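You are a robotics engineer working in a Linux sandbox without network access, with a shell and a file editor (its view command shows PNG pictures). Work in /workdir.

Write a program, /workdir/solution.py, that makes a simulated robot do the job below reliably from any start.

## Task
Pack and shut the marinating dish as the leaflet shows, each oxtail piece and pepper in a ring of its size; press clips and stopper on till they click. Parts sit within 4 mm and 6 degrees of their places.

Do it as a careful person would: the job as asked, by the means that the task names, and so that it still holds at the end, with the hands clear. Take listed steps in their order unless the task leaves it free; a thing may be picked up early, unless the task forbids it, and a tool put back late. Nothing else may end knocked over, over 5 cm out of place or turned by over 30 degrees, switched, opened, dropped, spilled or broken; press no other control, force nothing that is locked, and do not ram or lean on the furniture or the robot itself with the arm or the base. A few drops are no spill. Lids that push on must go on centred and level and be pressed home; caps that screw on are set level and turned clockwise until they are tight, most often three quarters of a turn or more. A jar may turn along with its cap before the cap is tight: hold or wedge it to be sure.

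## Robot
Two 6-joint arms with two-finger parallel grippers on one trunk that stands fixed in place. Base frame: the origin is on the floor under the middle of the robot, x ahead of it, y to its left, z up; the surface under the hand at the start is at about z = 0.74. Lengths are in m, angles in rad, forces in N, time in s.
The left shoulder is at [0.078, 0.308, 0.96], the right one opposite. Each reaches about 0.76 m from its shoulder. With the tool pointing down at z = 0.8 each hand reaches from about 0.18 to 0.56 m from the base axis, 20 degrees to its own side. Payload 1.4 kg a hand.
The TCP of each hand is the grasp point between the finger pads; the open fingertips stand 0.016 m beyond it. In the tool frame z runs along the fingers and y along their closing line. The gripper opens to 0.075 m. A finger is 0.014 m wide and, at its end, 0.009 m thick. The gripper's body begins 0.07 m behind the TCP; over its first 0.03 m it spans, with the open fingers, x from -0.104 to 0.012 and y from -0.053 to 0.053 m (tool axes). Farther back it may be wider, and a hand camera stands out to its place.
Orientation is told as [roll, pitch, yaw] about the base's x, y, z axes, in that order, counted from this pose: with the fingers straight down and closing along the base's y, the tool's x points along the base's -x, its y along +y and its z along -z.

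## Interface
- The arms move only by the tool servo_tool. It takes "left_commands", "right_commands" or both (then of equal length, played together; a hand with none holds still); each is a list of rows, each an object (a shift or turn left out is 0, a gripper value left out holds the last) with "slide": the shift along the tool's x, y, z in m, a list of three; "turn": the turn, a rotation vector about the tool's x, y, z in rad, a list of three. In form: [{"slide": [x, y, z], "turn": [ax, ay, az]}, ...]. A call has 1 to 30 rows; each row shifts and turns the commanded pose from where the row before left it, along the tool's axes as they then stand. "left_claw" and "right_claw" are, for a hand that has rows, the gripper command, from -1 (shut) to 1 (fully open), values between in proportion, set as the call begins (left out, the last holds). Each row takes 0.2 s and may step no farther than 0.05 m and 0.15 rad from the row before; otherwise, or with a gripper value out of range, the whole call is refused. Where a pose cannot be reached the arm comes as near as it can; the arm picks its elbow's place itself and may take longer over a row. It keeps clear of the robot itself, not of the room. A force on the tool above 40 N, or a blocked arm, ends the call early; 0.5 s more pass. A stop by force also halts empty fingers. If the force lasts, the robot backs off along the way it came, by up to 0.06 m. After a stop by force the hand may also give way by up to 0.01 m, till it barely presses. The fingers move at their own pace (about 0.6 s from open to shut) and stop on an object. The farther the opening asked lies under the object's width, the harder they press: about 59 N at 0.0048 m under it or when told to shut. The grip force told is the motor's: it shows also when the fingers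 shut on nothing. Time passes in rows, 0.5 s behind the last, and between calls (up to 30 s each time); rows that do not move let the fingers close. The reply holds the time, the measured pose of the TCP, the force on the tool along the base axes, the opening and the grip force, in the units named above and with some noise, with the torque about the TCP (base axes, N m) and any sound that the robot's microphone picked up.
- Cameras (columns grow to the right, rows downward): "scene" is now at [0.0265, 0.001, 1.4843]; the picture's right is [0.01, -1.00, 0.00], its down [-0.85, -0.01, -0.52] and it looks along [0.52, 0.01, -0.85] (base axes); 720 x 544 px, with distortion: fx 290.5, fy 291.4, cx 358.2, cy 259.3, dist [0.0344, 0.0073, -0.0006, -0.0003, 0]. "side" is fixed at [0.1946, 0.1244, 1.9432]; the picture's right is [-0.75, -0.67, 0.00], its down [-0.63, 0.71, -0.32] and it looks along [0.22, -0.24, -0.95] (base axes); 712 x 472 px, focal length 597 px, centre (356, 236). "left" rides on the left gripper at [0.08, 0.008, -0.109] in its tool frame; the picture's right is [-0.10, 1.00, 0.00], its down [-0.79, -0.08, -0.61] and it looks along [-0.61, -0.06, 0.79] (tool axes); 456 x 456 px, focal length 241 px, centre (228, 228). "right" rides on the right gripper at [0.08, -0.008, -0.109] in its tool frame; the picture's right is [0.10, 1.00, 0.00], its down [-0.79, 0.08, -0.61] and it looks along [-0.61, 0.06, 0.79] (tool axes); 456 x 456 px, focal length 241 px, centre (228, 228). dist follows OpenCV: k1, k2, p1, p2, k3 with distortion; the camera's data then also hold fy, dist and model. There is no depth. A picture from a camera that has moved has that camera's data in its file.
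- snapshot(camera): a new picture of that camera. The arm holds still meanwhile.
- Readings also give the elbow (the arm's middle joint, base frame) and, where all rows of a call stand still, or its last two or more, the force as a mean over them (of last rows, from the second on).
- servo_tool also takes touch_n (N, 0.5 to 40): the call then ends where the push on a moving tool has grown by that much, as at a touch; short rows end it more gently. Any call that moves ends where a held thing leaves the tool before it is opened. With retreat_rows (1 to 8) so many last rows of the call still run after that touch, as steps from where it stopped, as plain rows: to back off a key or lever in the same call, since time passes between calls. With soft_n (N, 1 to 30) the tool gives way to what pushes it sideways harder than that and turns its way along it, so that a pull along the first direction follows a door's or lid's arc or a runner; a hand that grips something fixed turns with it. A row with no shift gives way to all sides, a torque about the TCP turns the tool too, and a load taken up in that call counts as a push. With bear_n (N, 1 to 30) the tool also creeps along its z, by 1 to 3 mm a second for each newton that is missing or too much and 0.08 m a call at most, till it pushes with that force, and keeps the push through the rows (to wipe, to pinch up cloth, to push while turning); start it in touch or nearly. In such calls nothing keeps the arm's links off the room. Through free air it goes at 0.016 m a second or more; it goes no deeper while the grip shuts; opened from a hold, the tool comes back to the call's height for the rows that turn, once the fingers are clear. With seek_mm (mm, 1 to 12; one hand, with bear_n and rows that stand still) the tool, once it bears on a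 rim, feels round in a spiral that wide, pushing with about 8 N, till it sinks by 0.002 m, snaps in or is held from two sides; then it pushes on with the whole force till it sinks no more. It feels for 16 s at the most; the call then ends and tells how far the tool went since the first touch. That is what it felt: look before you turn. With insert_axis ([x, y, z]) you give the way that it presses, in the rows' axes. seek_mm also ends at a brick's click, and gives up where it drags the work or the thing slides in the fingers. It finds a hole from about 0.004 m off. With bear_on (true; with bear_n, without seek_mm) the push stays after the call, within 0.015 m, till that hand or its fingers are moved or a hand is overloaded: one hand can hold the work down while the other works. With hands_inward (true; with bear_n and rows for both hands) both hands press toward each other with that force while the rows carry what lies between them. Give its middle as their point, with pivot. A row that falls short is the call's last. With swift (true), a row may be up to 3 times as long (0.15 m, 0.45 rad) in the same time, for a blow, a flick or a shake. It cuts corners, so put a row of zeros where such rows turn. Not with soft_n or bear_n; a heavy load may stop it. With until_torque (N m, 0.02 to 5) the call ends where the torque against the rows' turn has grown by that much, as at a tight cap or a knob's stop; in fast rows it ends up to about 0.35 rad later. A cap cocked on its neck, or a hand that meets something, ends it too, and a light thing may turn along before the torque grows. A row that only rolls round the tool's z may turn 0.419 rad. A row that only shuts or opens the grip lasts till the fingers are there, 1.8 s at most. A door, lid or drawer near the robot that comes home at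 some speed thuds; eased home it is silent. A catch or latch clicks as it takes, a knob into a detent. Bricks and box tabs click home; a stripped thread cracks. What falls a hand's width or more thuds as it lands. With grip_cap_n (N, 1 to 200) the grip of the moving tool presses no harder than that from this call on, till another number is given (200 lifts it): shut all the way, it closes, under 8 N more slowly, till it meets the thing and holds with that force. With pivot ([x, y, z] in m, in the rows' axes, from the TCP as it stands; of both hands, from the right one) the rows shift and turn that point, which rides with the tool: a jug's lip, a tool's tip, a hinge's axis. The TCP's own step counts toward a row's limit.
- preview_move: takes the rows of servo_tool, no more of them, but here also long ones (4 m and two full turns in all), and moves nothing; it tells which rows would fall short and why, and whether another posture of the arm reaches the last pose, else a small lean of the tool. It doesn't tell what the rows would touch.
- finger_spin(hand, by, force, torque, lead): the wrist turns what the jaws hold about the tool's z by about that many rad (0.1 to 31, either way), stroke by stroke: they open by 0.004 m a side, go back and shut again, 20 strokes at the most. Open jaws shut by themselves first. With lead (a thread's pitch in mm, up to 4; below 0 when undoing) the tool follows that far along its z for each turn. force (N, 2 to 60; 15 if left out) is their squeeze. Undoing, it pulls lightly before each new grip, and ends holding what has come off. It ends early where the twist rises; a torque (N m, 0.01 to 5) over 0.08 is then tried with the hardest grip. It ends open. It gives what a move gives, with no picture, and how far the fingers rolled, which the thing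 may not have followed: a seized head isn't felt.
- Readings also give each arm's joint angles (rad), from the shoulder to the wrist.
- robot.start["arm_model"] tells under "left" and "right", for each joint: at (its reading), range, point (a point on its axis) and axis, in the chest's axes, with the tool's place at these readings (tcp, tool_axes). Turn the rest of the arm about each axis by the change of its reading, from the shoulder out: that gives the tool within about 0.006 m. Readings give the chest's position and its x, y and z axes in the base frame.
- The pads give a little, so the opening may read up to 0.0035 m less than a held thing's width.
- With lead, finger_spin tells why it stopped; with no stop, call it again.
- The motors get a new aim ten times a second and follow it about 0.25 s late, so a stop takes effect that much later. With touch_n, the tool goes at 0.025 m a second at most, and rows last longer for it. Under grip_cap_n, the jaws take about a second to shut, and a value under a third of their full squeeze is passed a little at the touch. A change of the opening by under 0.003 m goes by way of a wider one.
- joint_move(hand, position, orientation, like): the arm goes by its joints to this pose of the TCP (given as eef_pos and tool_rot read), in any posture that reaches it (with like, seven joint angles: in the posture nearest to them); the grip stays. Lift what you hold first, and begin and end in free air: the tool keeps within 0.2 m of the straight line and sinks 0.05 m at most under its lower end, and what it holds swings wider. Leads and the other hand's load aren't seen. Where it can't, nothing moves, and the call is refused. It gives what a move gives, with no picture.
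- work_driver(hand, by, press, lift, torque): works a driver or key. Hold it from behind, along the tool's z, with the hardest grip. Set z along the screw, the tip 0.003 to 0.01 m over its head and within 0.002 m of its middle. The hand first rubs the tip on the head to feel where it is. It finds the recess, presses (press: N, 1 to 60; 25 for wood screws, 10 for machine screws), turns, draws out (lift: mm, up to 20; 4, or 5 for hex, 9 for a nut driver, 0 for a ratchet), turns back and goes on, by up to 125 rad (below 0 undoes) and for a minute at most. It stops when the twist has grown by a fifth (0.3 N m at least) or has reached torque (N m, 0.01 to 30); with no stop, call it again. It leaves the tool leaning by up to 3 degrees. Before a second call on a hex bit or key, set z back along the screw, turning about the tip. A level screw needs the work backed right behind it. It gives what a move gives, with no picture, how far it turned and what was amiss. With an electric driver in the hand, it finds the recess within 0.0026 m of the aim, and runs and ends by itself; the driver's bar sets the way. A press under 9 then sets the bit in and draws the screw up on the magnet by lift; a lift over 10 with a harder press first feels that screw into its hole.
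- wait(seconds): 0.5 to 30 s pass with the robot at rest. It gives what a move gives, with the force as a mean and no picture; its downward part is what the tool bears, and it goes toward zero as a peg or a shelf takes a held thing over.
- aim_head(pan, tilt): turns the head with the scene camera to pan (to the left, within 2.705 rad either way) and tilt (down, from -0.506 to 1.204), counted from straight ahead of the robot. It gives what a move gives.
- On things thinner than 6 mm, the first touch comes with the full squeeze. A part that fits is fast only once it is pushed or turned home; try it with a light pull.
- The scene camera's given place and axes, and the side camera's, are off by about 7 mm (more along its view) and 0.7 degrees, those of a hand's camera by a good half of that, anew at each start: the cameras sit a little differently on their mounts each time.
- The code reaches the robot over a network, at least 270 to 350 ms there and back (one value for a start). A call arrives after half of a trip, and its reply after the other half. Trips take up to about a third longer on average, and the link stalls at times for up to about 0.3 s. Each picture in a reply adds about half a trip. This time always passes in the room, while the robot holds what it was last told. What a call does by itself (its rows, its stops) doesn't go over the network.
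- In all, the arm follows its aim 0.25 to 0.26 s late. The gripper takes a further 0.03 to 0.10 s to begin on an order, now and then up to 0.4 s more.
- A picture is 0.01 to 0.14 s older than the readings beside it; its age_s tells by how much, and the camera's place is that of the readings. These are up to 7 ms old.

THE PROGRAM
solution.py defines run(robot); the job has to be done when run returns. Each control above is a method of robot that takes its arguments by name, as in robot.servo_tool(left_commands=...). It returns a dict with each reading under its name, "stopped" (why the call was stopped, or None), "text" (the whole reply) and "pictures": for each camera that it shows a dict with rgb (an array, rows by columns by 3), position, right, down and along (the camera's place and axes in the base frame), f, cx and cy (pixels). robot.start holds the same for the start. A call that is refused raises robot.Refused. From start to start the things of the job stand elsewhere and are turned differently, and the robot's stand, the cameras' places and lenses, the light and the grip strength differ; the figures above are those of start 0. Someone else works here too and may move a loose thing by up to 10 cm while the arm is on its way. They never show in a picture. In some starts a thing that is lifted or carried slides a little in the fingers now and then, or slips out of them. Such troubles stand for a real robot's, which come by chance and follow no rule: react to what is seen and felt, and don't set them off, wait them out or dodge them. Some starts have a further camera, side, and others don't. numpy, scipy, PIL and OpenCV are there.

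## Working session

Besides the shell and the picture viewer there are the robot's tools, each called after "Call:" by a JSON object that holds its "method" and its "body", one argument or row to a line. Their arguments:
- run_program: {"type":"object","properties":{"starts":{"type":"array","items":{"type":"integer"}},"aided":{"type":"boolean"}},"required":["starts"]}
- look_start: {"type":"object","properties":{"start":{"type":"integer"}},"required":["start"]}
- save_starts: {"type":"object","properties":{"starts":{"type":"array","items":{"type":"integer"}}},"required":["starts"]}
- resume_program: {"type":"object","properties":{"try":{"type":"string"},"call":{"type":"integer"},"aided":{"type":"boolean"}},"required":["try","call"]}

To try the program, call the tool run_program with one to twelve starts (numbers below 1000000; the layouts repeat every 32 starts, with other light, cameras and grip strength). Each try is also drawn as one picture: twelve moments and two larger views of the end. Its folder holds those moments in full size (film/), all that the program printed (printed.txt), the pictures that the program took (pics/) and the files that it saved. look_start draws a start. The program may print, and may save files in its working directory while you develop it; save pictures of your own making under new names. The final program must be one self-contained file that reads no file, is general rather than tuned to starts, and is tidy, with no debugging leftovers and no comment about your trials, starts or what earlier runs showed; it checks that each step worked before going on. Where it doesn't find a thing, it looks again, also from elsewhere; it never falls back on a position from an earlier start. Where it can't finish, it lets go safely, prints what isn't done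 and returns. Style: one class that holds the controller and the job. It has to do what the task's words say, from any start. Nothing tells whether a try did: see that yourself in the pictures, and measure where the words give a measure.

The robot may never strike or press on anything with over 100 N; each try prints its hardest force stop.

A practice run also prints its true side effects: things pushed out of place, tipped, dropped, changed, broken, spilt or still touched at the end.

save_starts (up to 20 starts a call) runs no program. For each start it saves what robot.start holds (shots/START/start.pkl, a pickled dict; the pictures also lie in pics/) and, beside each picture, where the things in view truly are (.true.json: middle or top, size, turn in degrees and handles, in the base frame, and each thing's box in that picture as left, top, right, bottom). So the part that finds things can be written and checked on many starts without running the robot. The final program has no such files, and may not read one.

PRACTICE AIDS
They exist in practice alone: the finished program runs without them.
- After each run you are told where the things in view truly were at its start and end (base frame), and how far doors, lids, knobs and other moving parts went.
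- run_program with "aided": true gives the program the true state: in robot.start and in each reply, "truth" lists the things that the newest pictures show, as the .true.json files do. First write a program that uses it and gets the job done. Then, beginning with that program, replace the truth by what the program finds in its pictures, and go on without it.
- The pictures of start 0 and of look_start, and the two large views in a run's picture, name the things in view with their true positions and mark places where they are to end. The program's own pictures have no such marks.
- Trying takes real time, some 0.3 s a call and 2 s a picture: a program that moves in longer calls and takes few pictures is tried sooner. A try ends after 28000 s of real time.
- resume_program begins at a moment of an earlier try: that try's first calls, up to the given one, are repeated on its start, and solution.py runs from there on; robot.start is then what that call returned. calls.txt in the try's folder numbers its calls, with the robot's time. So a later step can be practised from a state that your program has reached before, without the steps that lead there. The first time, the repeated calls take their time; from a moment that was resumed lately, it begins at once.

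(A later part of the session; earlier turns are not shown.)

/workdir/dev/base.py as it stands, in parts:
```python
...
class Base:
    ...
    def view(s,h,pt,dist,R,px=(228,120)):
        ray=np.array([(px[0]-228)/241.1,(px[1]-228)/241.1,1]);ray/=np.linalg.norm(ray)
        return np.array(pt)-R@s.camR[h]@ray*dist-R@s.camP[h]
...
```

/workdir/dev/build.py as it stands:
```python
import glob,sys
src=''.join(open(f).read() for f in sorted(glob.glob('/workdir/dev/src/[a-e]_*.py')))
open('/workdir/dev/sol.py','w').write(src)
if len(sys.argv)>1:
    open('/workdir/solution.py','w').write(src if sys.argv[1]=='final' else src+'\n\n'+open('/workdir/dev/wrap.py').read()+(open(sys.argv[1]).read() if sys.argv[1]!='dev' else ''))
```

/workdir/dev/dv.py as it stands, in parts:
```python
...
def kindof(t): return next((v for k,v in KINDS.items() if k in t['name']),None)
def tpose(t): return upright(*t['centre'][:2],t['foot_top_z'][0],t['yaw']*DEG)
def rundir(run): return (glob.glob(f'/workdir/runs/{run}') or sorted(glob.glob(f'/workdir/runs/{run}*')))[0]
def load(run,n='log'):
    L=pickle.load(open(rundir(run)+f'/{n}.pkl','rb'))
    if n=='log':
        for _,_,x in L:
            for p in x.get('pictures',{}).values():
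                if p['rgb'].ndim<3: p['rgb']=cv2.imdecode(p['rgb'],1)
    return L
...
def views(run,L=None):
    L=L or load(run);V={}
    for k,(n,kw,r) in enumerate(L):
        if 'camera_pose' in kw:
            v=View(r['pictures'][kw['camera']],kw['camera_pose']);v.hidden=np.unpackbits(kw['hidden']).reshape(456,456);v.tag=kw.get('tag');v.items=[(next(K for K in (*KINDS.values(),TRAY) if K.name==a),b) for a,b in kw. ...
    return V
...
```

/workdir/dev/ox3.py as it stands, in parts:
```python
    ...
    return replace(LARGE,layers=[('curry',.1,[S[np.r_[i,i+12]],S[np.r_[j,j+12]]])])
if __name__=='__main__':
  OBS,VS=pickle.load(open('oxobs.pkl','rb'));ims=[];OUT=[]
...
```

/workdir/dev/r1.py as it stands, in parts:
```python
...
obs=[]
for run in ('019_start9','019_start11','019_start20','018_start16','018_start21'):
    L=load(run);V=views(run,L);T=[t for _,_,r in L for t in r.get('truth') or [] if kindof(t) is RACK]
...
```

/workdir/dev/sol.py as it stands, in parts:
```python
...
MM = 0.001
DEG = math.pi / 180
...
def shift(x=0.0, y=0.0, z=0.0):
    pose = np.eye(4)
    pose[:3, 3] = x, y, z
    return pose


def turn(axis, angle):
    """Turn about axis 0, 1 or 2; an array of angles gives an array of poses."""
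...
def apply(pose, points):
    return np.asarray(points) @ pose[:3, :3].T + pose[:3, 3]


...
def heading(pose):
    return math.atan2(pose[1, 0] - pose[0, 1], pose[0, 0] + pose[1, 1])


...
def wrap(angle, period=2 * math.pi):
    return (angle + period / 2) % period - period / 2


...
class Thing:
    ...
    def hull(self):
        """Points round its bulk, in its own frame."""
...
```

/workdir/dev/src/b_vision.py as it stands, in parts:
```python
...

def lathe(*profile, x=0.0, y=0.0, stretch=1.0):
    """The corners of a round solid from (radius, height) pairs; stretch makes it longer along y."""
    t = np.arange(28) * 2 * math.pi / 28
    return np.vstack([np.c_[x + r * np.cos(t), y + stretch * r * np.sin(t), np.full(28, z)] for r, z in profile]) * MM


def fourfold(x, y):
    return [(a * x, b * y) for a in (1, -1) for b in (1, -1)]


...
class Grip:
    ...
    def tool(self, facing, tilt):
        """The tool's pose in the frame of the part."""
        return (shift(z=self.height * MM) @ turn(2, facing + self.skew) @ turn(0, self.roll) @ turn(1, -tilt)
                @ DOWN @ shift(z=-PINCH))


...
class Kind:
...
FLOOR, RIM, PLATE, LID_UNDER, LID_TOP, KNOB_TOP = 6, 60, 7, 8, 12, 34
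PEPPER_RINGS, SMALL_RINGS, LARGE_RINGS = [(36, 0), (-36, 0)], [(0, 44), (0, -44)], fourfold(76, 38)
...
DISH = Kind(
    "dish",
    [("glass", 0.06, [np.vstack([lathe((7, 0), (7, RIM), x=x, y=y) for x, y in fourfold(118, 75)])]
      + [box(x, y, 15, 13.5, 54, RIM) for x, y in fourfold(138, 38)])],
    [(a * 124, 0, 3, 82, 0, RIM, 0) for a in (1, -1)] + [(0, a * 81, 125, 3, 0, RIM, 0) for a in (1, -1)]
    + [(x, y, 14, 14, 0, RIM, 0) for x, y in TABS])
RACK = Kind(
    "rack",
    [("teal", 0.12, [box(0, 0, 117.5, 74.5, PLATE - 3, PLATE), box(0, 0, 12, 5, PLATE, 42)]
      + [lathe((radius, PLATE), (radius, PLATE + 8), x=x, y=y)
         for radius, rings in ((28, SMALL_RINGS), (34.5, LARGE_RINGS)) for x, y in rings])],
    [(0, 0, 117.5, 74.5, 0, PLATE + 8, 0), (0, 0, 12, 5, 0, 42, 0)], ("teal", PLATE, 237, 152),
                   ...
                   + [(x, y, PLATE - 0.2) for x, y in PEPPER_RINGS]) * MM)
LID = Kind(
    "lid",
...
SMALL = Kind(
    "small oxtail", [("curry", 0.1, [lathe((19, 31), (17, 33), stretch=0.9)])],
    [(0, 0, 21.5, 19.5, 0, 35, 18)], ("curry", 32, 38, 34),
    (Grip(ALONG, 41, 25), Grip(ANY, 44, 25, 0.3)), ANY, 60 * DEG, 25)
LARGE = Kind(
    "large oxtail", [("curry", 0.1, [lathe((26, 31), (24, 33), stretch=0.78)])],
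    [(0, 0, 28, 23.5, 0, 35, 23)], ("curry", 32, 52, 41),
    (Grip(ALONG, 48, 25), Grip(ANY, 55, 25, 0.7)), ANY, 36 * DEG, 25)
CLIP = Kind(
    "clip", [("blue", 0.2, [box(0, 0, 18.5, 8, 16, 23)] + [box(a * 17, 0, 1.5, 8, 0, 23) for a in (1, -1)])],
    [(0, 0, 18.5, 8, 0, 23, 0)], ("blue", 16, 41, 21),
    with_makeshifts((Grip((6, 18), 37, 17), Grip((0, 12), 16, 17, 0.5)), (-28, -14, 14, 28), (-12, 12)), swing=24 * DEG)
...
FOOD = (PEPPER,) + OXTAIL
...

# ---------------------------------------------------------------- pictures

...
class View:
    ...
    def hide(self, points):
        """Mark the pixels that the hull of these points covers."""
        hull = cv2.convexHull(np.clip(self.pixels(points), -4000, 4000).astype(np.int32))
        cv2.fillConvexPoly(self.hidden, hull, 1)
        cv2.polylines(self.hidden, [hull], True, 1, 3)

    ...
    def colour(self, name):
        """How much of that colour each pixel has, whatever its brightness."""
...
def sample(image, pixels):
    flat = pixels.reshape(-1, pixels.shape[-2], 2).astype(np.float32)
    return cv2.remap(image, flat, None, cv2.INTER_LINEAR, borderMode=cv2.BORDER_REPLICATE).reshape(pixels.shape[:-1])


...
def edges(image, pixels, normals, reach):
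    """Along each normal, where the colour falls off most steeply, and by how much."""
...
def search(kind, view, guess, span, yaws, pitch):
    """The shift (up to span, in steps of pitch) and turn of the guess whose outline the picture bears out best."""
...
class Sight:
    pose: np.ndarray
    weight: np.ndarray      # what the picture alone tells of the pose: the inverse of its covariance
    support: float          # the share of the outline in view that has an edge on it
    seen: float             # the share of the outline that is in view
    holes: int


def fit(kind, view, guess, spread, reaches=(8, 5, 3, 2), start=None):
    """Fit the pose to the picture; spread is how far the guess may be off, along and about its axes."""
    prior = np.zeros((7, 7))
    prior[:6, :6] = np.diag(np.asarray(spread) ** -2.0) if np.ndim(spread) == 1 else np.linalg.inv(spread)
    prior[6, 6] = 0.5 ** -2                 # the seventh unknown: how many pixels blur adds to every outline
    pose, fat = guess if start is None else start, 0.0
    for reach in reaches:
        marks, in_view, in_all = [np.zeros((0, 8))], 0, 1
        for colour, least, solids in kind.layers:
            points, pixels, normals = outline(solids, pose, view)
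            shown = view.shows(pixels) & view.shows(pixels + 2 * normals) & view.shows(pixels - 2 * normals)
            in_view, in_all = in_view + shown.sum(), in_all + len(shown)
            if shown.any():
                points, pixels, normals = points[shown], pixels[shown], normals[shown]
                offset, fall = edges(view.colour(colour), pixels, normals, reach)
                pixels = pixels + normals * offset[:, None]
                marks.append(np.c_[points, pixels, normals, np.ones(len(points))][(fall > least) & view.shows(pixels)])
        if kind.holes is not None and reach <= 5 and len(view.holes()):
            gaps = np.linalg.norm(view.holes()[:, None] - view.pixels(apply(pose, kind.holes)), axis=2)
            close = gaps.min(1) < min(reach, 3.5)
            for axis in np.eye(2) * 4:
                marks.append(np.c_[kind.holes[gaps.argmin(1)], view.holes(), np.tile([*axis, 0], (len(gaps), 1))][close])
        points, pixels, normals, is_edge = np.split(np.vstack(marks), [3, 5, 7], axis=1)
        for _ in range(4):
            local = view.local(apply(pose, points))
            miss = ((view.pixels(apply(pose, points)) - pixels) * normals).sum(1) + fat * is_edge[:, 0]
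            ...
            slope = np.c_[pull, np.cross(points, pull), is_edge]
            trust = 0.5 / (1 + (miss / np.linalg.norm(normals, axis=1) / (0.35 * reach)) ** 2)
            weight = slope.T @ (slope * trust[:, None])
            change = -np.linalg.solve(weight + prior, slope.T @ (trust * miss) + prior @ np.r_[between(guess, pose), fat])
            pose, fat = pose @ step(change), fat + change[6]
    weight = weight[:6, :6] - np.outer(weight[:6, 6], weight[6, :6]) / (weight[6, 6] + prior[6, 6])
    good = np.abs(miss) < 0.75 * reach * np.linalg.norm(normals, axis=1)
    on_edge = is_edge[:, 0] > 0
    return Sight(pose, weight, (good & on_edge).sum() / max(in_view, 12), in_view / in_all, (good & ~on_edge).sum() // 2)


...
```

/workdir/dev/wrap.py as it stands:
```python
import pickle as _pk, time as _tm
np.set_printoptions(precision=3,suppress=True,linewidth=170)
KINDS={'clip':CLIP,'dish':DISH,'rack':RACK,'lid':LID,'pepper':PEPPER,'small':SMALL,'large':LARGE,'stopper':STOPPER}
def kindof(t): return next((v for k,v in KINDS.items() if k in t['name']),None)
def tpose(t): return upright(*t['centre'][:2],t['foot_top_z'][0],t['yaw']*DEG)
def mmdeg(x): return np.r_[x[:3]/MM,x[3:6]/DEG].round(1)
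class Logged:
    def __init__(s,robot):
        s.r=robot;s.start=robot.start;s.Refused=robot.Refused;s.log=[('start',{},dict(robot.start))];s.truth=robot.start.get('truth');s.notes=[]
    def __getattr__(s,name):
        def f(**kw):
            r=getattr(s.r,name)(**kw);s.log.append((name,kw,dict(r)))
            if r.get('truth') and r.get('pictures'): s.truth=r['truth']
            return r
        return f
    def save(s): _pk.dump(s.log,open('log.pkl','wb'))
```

View /workdir/dev/img/m.png

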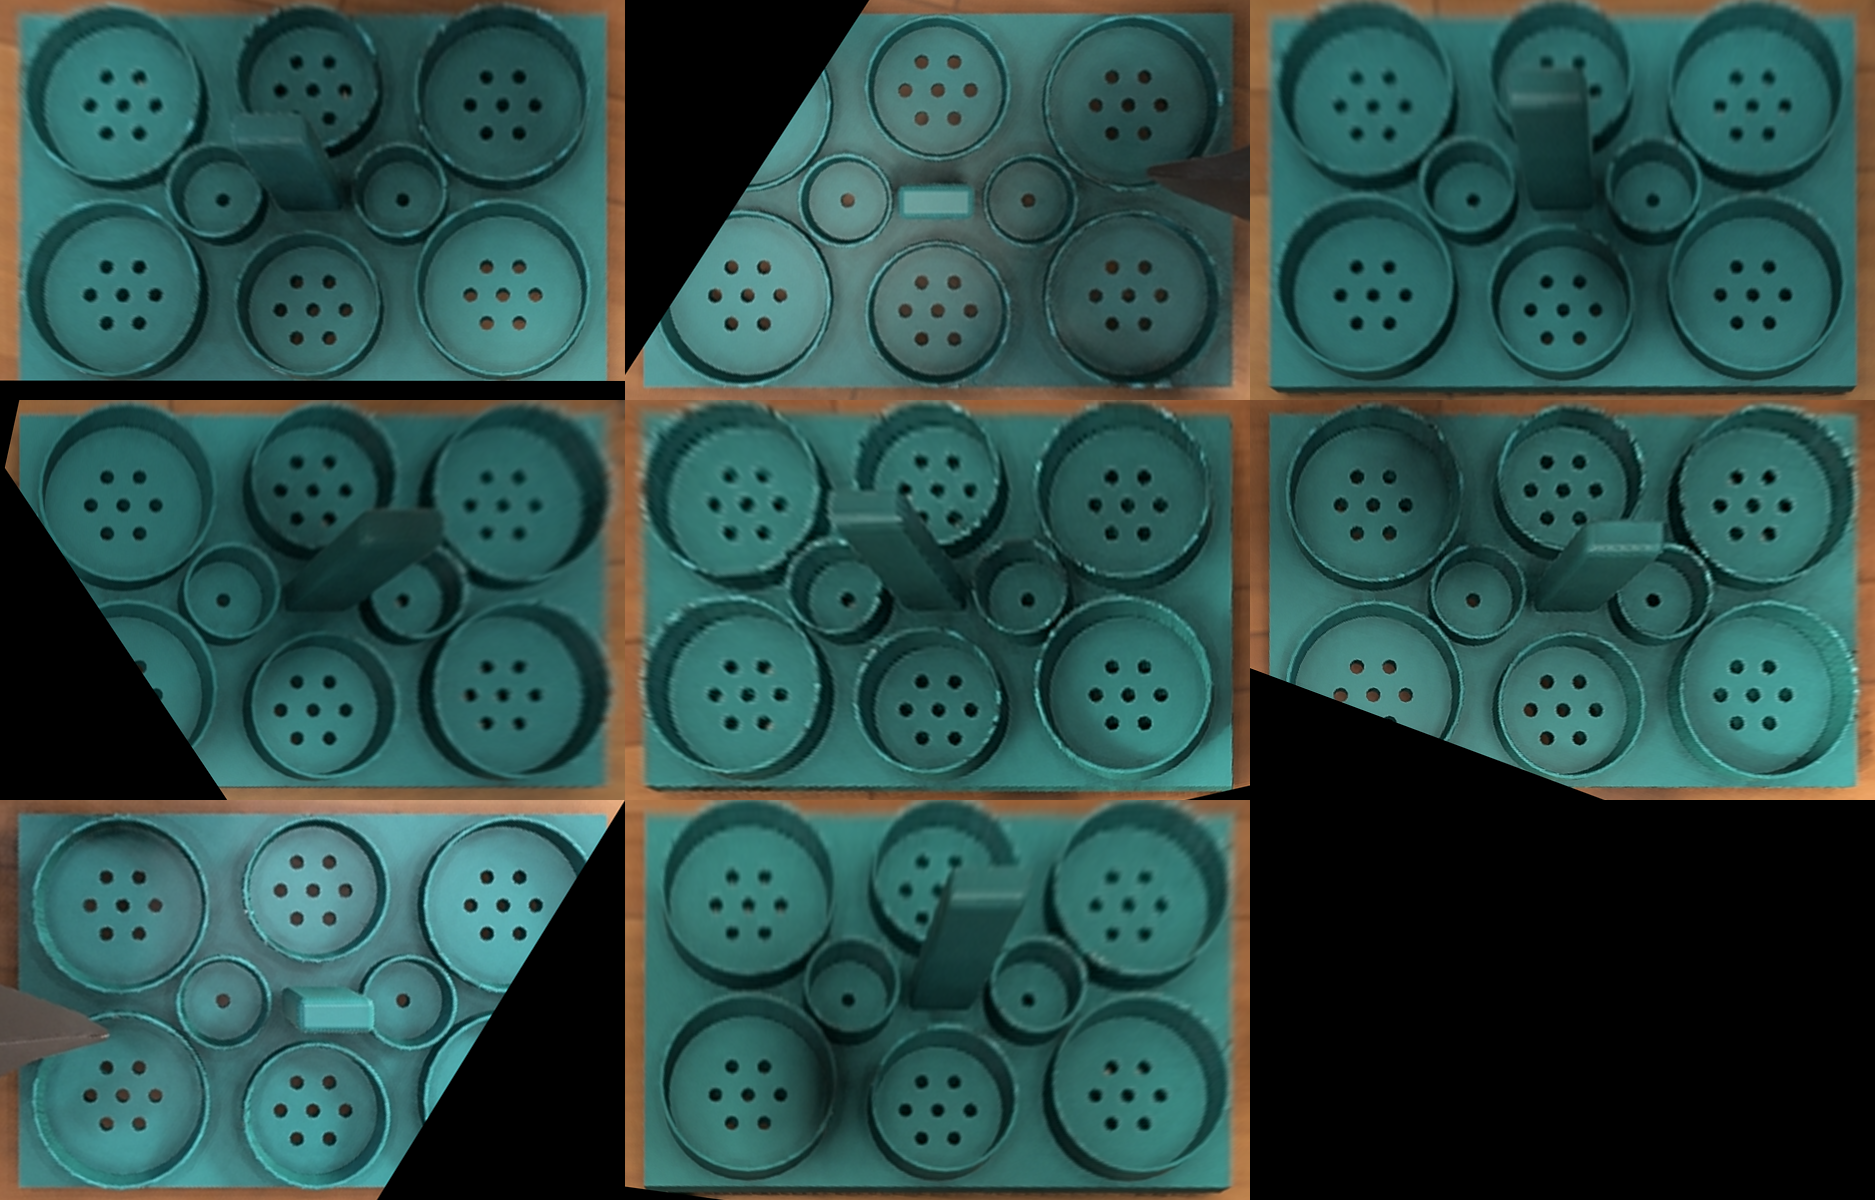

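```bash
cd /workdir/dev; python - <<'EOF'
p='src/b_vision.py';s=open(p).read()
def rep(a,b):
    global s
    assert s.count(a)==1,(s.count(a),a);s=s.replace(a,b)
rep('''def fourfold(x, y):''','''def crown(radii, heights, top, inset, corners=range(12)):
    """The corners of a flat, uneven solid from the radius and height of its rim at every 30 degrees."""
    t, r, z = np.array([np.arange(12) * 30 * DEG, radii, heights])[:, list(corners)]
    return np.vstack([np.c_[r * np.cos(t), r * np.sin(t), z],
                      np.c_[(r - inset) * np.cos(t), (r - inset) * np.sin(t), np.full(len(t), top)]]) * MM


def fourfold(x, y):''')
rep('''def lathe(*profile, x=0.0, y=0.0, stretch=1.0):''','''def lathe(*profile, x=0.0, y=0.0, stretch=1.0):''')
rep('''LID = Kind(''','''RING_WALLS = ("shade", 0.12, [lathe((radius, PLATE), (radius - 0.6, PLATE + 6.5), x=x, y=y) for radius, rings
                              in ((17.3, PEPPER_RINGS), (27.4, SMALL_RINGS), (33.7, LARGE_RINGS)) for x, y in rings])
LID = Kind(''')
rep('''    "small oxtail", [("curry", 0.1, [lathe((19, 31), (17, 33), stretch=0.9)])],''','''    "small oxtail",
    [("curry", 0.1, [crown((16.5, 18.1, 19.5, 15.5, 15.2, 16.7, 21.4, 19.6, 22.6, 17.4, 17.2, 18.8),
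                           (29, 29.5, 33.5, 31.5, 28, 29.5, 29.5, 35, 31.5, 28.5, 32.5, 34.5), 35.4, 4.7)])],''')
rep('''    "large oxtail", [("curry", 0.1, [lathe((26, 31), (24, 33), stretch=0.78)])],''','''    "large oxtail",
    [("curry", 0.1, [crown((24.1, 25.2, 20.8, 22.2, 24.2, 24.8, 27.1, 26.4, 15.9, 16.8, 23.1, 24.6),
                           (32, 28.5, 29.5, 30, 32.5, 31, 31.5, 32, 33, 34, 32.5, 33.5), 33.3, 1.9, half)
                     for half in (range(9), (8, 9, 10, 11, 0, 2))])],''')
rep('''    holes: int

''','''    holes: int
    contrast: float         # how well the colour falls off across the outline, from -1 to 1

''')
rep('''        marks, in_view, in_all = [np.zeros((0, 8))], 0, 1
''','''        marks, in_view, in_all, contrast = [np.zeros((0, 8))], 0, 1, 0.0
''')
rep('''                offset, fall = edges(view.colour(colour), pixels, normals, reach)
''','''                offset, fall = edges(view.colour(colour), pixels, normals, reach)
                inside, outside = sample(view.colour(colour), np.array([pixels - 1.5 * normals, pixels + 1.5 * normals]))
                contrast += np.tanh((inside - outside) / (2.5 * least)).sum()
''')
rep('''    return Sight(pose, weight, (good & on_edge).sum() / max(in_view, 12), in_view / in_all, (good & ~on_edge).sum() // 2)''',
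'''    return Sight(pose, weight, (good & on_edge).sum() / max(in_view, 12), in_view / in_all, (good & ~on_edge).sum() // 2,
                 contrast / max(in_view, 12))''')
open(p,'w').write(s)
EOF
python build.py; cat > b1.py <<'EOF'
# benchmark: rack in the dish
from dv import *
def tp(t):
    P=tpose(t);return P@turn(2,math.pi/2) if kindof(t) in (CLIP,LARGE,SMALL) else P
def cases(runs):
    for run in runs:
        L=load(run);V=views(run,L);T={}
        for k,(n,kw,r) in enumerate(L):
            if r.get('truth') and r.get('pictures'):
                for t in r['truth']:
                    if kindof(t) in (RACK,DISH): T[kindof(t)]=t
            if k in V and RACK in T and abs(T[RACK]['foot_top_z'][0]-.746)<.0015 and any(K in (RACK,) for K,_ in V[k].items):
                yield run,k,V[k],tp(T[RACK]),tp(T[DISH]),[(kindof(t),tp(t)) for t in r['truth'] if kindof(t) in FOOD]
if __name__=='__main__':
  rng=np.random.default_rng(1);OFF={'018_start21':{'left':(-7,3.6,1),'right':(-4.5,10,0)}};ims=[]
  for run in ('018_start21','018_start16'):
    E=[];C=list(cases([run]))
    for run,k,v,R,D,food in C:
        R=R@turn(2,math.pi*round(wrap(heading(D)-heading(R))/math.pi))
        q=[b for a,b in v.items if a is RACK][0];E.append((v.hand,(q-R)[:3,3]))
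    off={h:np.median([e for g,e in E if g==h],0) for h in {g for g,_ in E}};print(run,off)
    for run,k,v,R,D,food in C:
        o=shift(*off[v.hand]);rel=np.linalg.solve(R,D);clear=v.hidden.copy()
        for K,P in food: v.hide(apply(o@P,Thing(K,P).hull()))
        guess=shift(*rng.normal(0,.005,2))@o@R@turn(2,rng.normal(0,.02));out=[];mid=apply(np.linalg.inv(o@R),v.tool[:3,3]);mid[2]=.007
        dl=[(c,l,[apply(rel,S) for S in SS]) for c,l,SS in DISH.layers]
        for lay in ([RING_WALLS]+dl,[RING_WALLS],[RING_WALLS]+dl+RACK.layers):
            K=replace(RACK,layers=lay);t0=time.time()
            g=search(K,v,guess,.024,np.arange(-6,7,2)*DEG,.003);s=fit(K,v,g,[0.01,0.01,0.004,0.01,0.01,0.1],(6,5,3,2,2))
            out.append('%s s%.2f c%.2f h%2d'%(((apply(s.pose,mid)-apply(o@R,mid))/MM).round(1),s.support,s.contrast,s.holes))
        print(k,v.hand[0],' | '.join(out),'%.1fs'%(time.time()-t0))
EOF
python b1.py
```

```text
018_start21 {'right': array([-0.004,  0.01 ,  0.   ]), 'left': array([-0.007,  0.004,  0.002])}
40 l [-0.6  0.5 -1.6] s0.76 c0.57 h25 | [-0.7  0.7 -0.7] s0.83 c0.36 h25 | [-0.7  0.6 -1.6] s0.78 c0.65 h25 0.5s
68 l [ 0.   0.2 -0.8] s0.85 c0.62 h33 | [-0.1  0.2 -0.4] s0.84 c0.56 h33 | [-0.   0.3 -0.8] s0.87 c0.68 h33 0.6s
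71 l [-0.4  0.1 -0.8] s0.79 c0.59 h36 | [-0.4  0.1 -0.8] s0.81 c0.58 h36 | [-0.4  0.1 -0.7] s0.81 c0.66 h36 0.6s
76 l [-1.3 -0.7 -0.4] s0.82 c0.63 h38 | [-1.3 -0.7 -0.3] s0.85 c0.58 h38 | [-1.3 -0.7 -0.3] s0.85 c0.69 h38 0.5s
87 r [-0.4  0.2 -0.9] s0.86 c0.71 h28 | [-0.3  0.3 -0.9] s0.83 c0.55 h28 | [-0.4  0.3 -0.9] s0.87 c0.75 h28 0.5s
90 r [-0.5 -0.2 -0.8] s0.78 c0.64 h23 | [-0.2 -0.3 -0.5] s0.74 c0.49 h23 | [-0.2 -0.4 -0.2] s0.74 c0.66 h23 0.5s
95 r [-0.7 -0.1 -0.7] s0.85 c0.74 h26 | [-0.5 -0.1 -0.7] s0.85 c0.62 h26 | [-0.6 -0.1 -0.7] s0.87 c0.78 h26 0.5s
105 l [ 0.6 -0.4 -0.3] s0.84 c0.70 h25 | [ 0.6 -0.4 -0.1] s0.81 c0.61 h25 | [ 0.6 -0.4 -0.2] s0.87 c0.76 h25 0.6s
108 l [-0.1 -0.5 -0.2] s0.77 c0.66 h22 | [-0.1 -0.5 -0.1] s0.78 c0.63 h22 | [-0.1 -0.5 -0.1] s0.80 c0.72 h22 0.6s
113 l [ 0.2 -0.9  0.1] s0.84 c0.69 h23 | [ 0.2 -0.9  0.3] s0.82 c0.62 h23 | [ 0.1 -0.9  0.2] s0.87 c0.76 h23 0.6s
122 l [-0.6 -0.4 -0. ] s0.80 c0.63 h31 | [-0.6 -0.4  0.2] s0.78 c0.52 h31 | [-0.7 -0.4 -0. ] s0.84 c0.70 h31 0.5s
125 l [-0.4 -0.6 -0.3] s0.76 c0.62 h20 | [-0.4 -0.7 -0.3] s0.78 c0.54 h20 | [-0.4 -0.6 -0.4] s0.78 c0.70 h20 0.5s
130 l [-1.3 -0.8  0.1] s0.82 c0.64 h24 | [-1.3 -0.8  0.3] s0.79 c0.52 h24 | [-1.3 -0.8  0.1] s0.86 c0.71 h24 0.5s
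141 l [-1.4  1.1 -1.7] s0.92 c0.81 h13 | [-1.7  1.2 -1.3] s0.84 c0.60 h13 | [-1.4  1.2 -1.6] s0.80 c0.77 h13 0.5s
144 l [-1.4  0.7 -0.9] s0.75 c0.66 h 9 | [-2.5  1.4 -0.3] s0.76 c0.64 h 9 | [-1.5  0.8 -0.7] s0.74 c0.62 h 9 0.5s
149 l [-2.   0.8 -0.7] s0.70 c0.66 h10 | [-2.8  1.1 -0.1] s0.85 c0.55 h10 | [-2.1  0.8 -0.5] s0.68 c0.65 h10 0.5s
158 l [ 0.2  0.9 -0.9] s0.64 c0.55 h12 | [ 0.2  0.9 -1.6] s0.82 c0.52 h12 | [ 0.2  0.8 -0.9] s0.61 c0.57 h12 0.5s
161 l [ 0.1 -0.1 -0.8] s0.68 c0.60 h 7 | [ 1.1  0.8 -0.8] s0.73 c0.58 h 7 | [ 0.1 -0.1 -0.7] s0.62 c0.58 h 7 0.5s
166 l [ 0.1  0.9 -0.6] s0.69 c0.62 h 7 | [ 1.1  1.8 -0.2] s0.85 c0.72 h 7 | [ 0.1  0.9 -0.7] s0.63 c0.62 h 7 0.5s
175 l [ 0.5  1.1 -0.9] s0.64 c0.51 h15 | [ 0.9  1.4 -0.5] s0.80 c0.51 h15 | [ 0.5  1.1 -1. ] s0.60 c0.55 h15 0.4s
178 l [-0.2 -0.6 -1. ] s0.65 c0.57 h 7 | [ 0.9  0.3 -0.8] s0.76 c0.61 h 7 | [-0.2 -0.5 -0.9] s0.62 c0.56 h 7 0.4s
183 l [-0.8  0.1 -0.6] s0.73 c0.66 h 7 | [-0.1  0.5 -0.8] s0.81 c0.71 h 7 | [-0.9  0.1 -0.8] s0.65 c0.65 h 7 0.4s
225 r [ 1.3 -0.4 -1. ] s0.65 c0.49 h 8 | [ 1.5 -0.7 -0.7] s0.87 c0.54 h 8 | [ 1.3 -0.3 -1.1] s0.74 c0.54 h 7 0.5s
228 r [-0.5 -0.5 -1.6] s0.62 c0.49 h 0 | [ 1.1 -1.2 -0.8] s0.74 c0.65 h 0 | [-0.4 -0.6 -1.7] s0.62 c0.53 h 0 0.5s
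233 r [ 0.2 -0.  -1.4] s0.67 c0.54 h 3 | [ 1.  -0.7 -0.9] s0.84 c0.70 h 3 | [ 0.2  0.  -1.6] s0.62 c0.57 h 3 0.5s
253 l [-0.2 -0.4 -0.8] s0.93 c0.80 h 3 | [-0.1 -0.2 -1.9] s0.87 c0.55 h 3 | [-0.2 -0.4 -0.7] s0.74 c0.73 h 3 0.6s
256 l [ 0.2 -0.4 -0.8] s0.85 c0.74 h 0 | [-1.4 -1.1 -0.3] s0.87 c0.73 h 0 | [ 0.  -0.7 -0.9] s0.76 c0.71 h 0 0.6s
261 l [-0.9 -0.8 -0.6] s0.86 c0.79 h 0 | [-1.9 -1.6  0.4] s0.84 c0.60 h 0 | [-0.6 -0.6 -0.6] s0.85 c0.73 h 0 0.5s
272 r [-2.1 -0.3 -1.1] s0.85 c0.77 h 2 | [-2.  -0.1 -2.1] s0.80 c0.51 h 2 | [-2.  -0.3 -1.2] s0.79 c0.73 h 2 0.5s
275 r [-2.  -1.3 -0.7] s0.86 c0.69 h 0 | [-2.5 -2.2 -0.1] s0.89 c0.72 h 0 | [-1.6 -1.4 -1.3] s0.74 c0.66 h 0 0.5s
280 r [-1.7  0.1 -1.2] s0.95 c0.79 h 0 | [-2.7 -1.2 -0.5] s0.84 c0.57 h 0 | [-1.7  0.2 -1. ] s0.85 c0.74 h 0 0.5s
300 r [ 1.2  2.3 -0.4] s0.54 c0.41 h 7 | [ 1.2  2.3 -0.4] s0.74 c0.62 h 7 | [ 1.  2. -0.] s0.39 c0.37 h 7 0.5s
318 r [ 1.1 -0.1 -0.4] s0.67 c0.46 h 4 | [ 1.2 -0.2 -1.4] s0.86 c0.62 h 4 | [ 1.2 -0.1 -0.4] s0.68 c0.52 h 4 0.6s
321 r [-0.6 -0.6 -2.1] s0.69 c0.47 h 2 | [-0.9 -0.2 -0.1] s0.82 c0.62 h 2 | [-0.8 -0.5 -2.1] s0.59 c0.47 h 2 0.5s
326 r [ 0.3 -0.4 -1.8] s0.74 c0.49 h 1 | [ 1.4 -1.2 -0.2] s0.86 c0.66 h 1 | [-0.7 -0.2 -2.2] s0.73 c0.51 h 1 0.6s
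018_start16 {'right': array([-0.01 , -0.005,  0.   ]), 'left': array([-0.012, -0.006,  0.002])}
44 l [ 1.  -1.4 -0.1] s0.93 c0.66 h30 | [ 0.8 -1.5 -1.5] s0.89 c0.41 h30 | [ 1.  -1.4 -0.1] s0.94 c0.72 h30 0.5s
114 r [ 0.5  0.3 -0.1] s0.80 c0.58 h33 | [ 0.5  0.3 -0.1] s0.82 c0.49 h33 | [ 0.5  0.3 -0.2] s0.86 c0.65 h33 0.6s
117 r [ 0.4 -0.2  0. ] s0.79 c0.59 h37 | [ 0.4 -0.2  0.1] s0.82 c0.55 h37 | [ 0.4 -0.2  0. ] s0.80 c0.65 h37 0.6s
122 r [-0.1  0.4  0.2] s0.82 c0.62 h40 | [-0.1  0.4  0.2] s0.85 c0.54 h40 | [-0.2  0.4  0.1] s0.85 c0.68 h40 0.6s
131 r [-0.  -0.2 -0.3] s0.83 c0.60 h30 | [-0.1 -0.2 -0.4] s0.84 c0.52 h30 | [-0.  -0.2 -0.4] s0.87 c0.68 h30 0.6s
134 r [-0.4 -1.  -0.1] s0.80 c0.57 h26 | [-0.4 -1.  -0.1] s0.79 c0.53 h26 | [-0.4 -1.  -0.1] s0.81 c0.67 h26 0.7s
139 r [-0.1 -0.3 -0.1] s0.89 c0.63 h31 | [-0.1 -0.4  0. ] s0.86 c0.54 h31 | [-0.1 -0.4 -0. ] s0.89 c0.70 h31 0.6s
150 l [ 0.4  0.2 -0.2] s0.72 c0.68 h35 | [ 0.3  0.2 -0. ] s0.76 c0.55 h35 | [ 0.4  0.2 -0.1] s0.65 c0.63 h35 0.5s
168 l [ 0.4  0.2 -0.4] s0.72 c0.68 h35 | [ 0.3  0.2 -0.2] s0.75 c0.54 h35 | [ 0.4  0.2 -0.3] s0.65 c0.63 h35 0.6s
171 l [ 1.   0.4 -0.1] s0.51 c0.55 h20 | [ 1.   0.4 -0.1] s0.60 c0.49 h20 | [ 1.   0.3 -0.1] s0.48 c0.52 h20 0.6s
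176 l [ 0.2 -0.   0.2] s0.68 c0.66 h26 | [ 0.2 -0.1  0.5] s0.71 c0.53 h26 | [ 0.2 -0.1  0.3] s0.62 c0.62 h26 0.5s
186 l [ 0.   0.4 -0.2] s0.74 c0.64 h32 | [ 0.1  0.4 -0.2] s0.71 c0.52 h32 | [ 0.1  0.4 -0.1] s0.72 c0.64 h32 0.5s
189 l [ 0.7  0.1 -0.1] s0.55 c0.52 h20 | [ 0.8  0.1 -0.2] s0.61 c0.48 h21 | [ 0.7  0.1 -0. ] s0.53 c0.52 h20 0.6s
194 l [-0.6 -0.1  0. ] s0.70 c0.64 h22 | [-0.5 -0.1 -0. ] s0.66 c0.50 h22 | [-0.6 -0.1  0.1] s0.66 c0.63 h22 0.5s
203 l [-0.1 -0.6  0.1] s0.91 c0.75 h16 | [-0.  -0.6  0.2] s0.90 c0.53 h16 | [-0.1 -0.6  0.2] s0.68 c0.69 h16 0.5s
240 l [-0.2 -1.   0.3] s0.93 c0.84 h10 | [-0.2 -1.   0. ] s0.87 c0.59 h10 | [-0.2 -0.9  0.2] s0.93 c0.83 h10 0.5s
243 l [ 0.1 -0.7  0.6] s0.94 c0.80 h 2 | [-0.3 -1.  -0.2] s0.86 c0.63 h 2 | [ 0.3 -0.5  0.4] s0.95 c0.80 h 2 0.5s
248 l [-0.8 -0.8  0.6] s0.92 c0.78 h 3 | [-0.2  0.1 -1.5] s0.81 c0.47 h 3 | [-0.8 -0.7  0.5] s0.92 c0.79 h 3 0.5s
260 r [ 0.2 -0.1  0.2] s0.94 c0.74 h17 | [ 0.4  0.  -0.3] s0.92 c0.62 h17 | [ 0.4  0.  -0.3] s0.92 c0.77 h17 0.6s
263 r [-0.2 -0.2 -0.5] s0.90 c0.76 h 7 | [-0.2 -0.1 -1.3] s0.87 c0.69 h 7 | [-0.2 -0.1 -0.6] s0.92 c0.77 h 7 0.6s
268 r [-1.   0.5  0.2] s0.95 c0.75 h12 | [-0.7  0.7 -1.3] s0.94 c0.67 h12 | [-0.8  0.7 -0.1] s0.92 c0.78 h12 0.6s
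278 l [ 1.8 -0.5 -2.3] s0.85 c0.69 h 4 | [ 7.9 -5.1  1.4] s0.40 c0.29 h 0 | [ 1.5 -0.5 -2.5] s0.89 c0.73 h 3 0.5s
281 l [ 0.3 -0.  -3.3] s0.86 c0.75 h 1 | [-0.5 -0.2 -2.9] s0.79 c0.62 h 1 | [ 0.  -0.1 -3.3] s0.87 c0.74 h 0 0.5s
286 l [-0.1 -0.2 -3.2] s0.90 c0.81 h 6 | [-1.2 -0.5 -3.9] s0.89 c0.60 h 6 | [-0.2 -0.2 -3.3] s0.93 c0.80 h 6 0.5s
326 l [-0.1  1.1 -1.8] s0.98 c0.87 h 4 | [-0.5  0.9 -4.4] s0.98 c0.73 h 4 | [-0.2  1.2 -1.6] s0.96 c0.84 h 4 0.5s
329 l [ 0.6  0.9 -0.9] s0.98 c0.84 h 0 | [-1.7  1.8 -0.7] s0.78 c0.69 h 0 | [ 0.7  1.  -1.2] s0.80 c0.71 h 0 0.5s
334 l [-0.1  0.8 -1.3] s0.91 c0.78 h 0 | [-2.9  2.   0. ] s0.79 c0.61 h 0 | [ 0.   0.9 -1.4] s0.94 c0.76 h 0 0.6s
344 r [ 0.8  0.4 -0.8] s0.98 c0.84 h 2 | [ 0.2  0.7 -2.2] s0.95 c0.72 h 3 | [ 0.7  0.5 -0.8] s0.82 c0.73 h 2 0.5s
347 r [ 0.6  0.2 -1.3] s0.98 c0.87 h 0 | [-1.6  1.2 -1. ] s0.79 c0.76 h 0 | [ 0.6  0.3 -1.4] s0.80 c0.71 h 0 0.5s
352 r [-0.2  0.8 -1.4] s0.96 c0.82 h 1 | [-0.1  0.6 -3.8] s0.90 c0.64 h 1 | [-0.2  0.8 -1.3] s0.80 c0.73 h 1 0.5s
```

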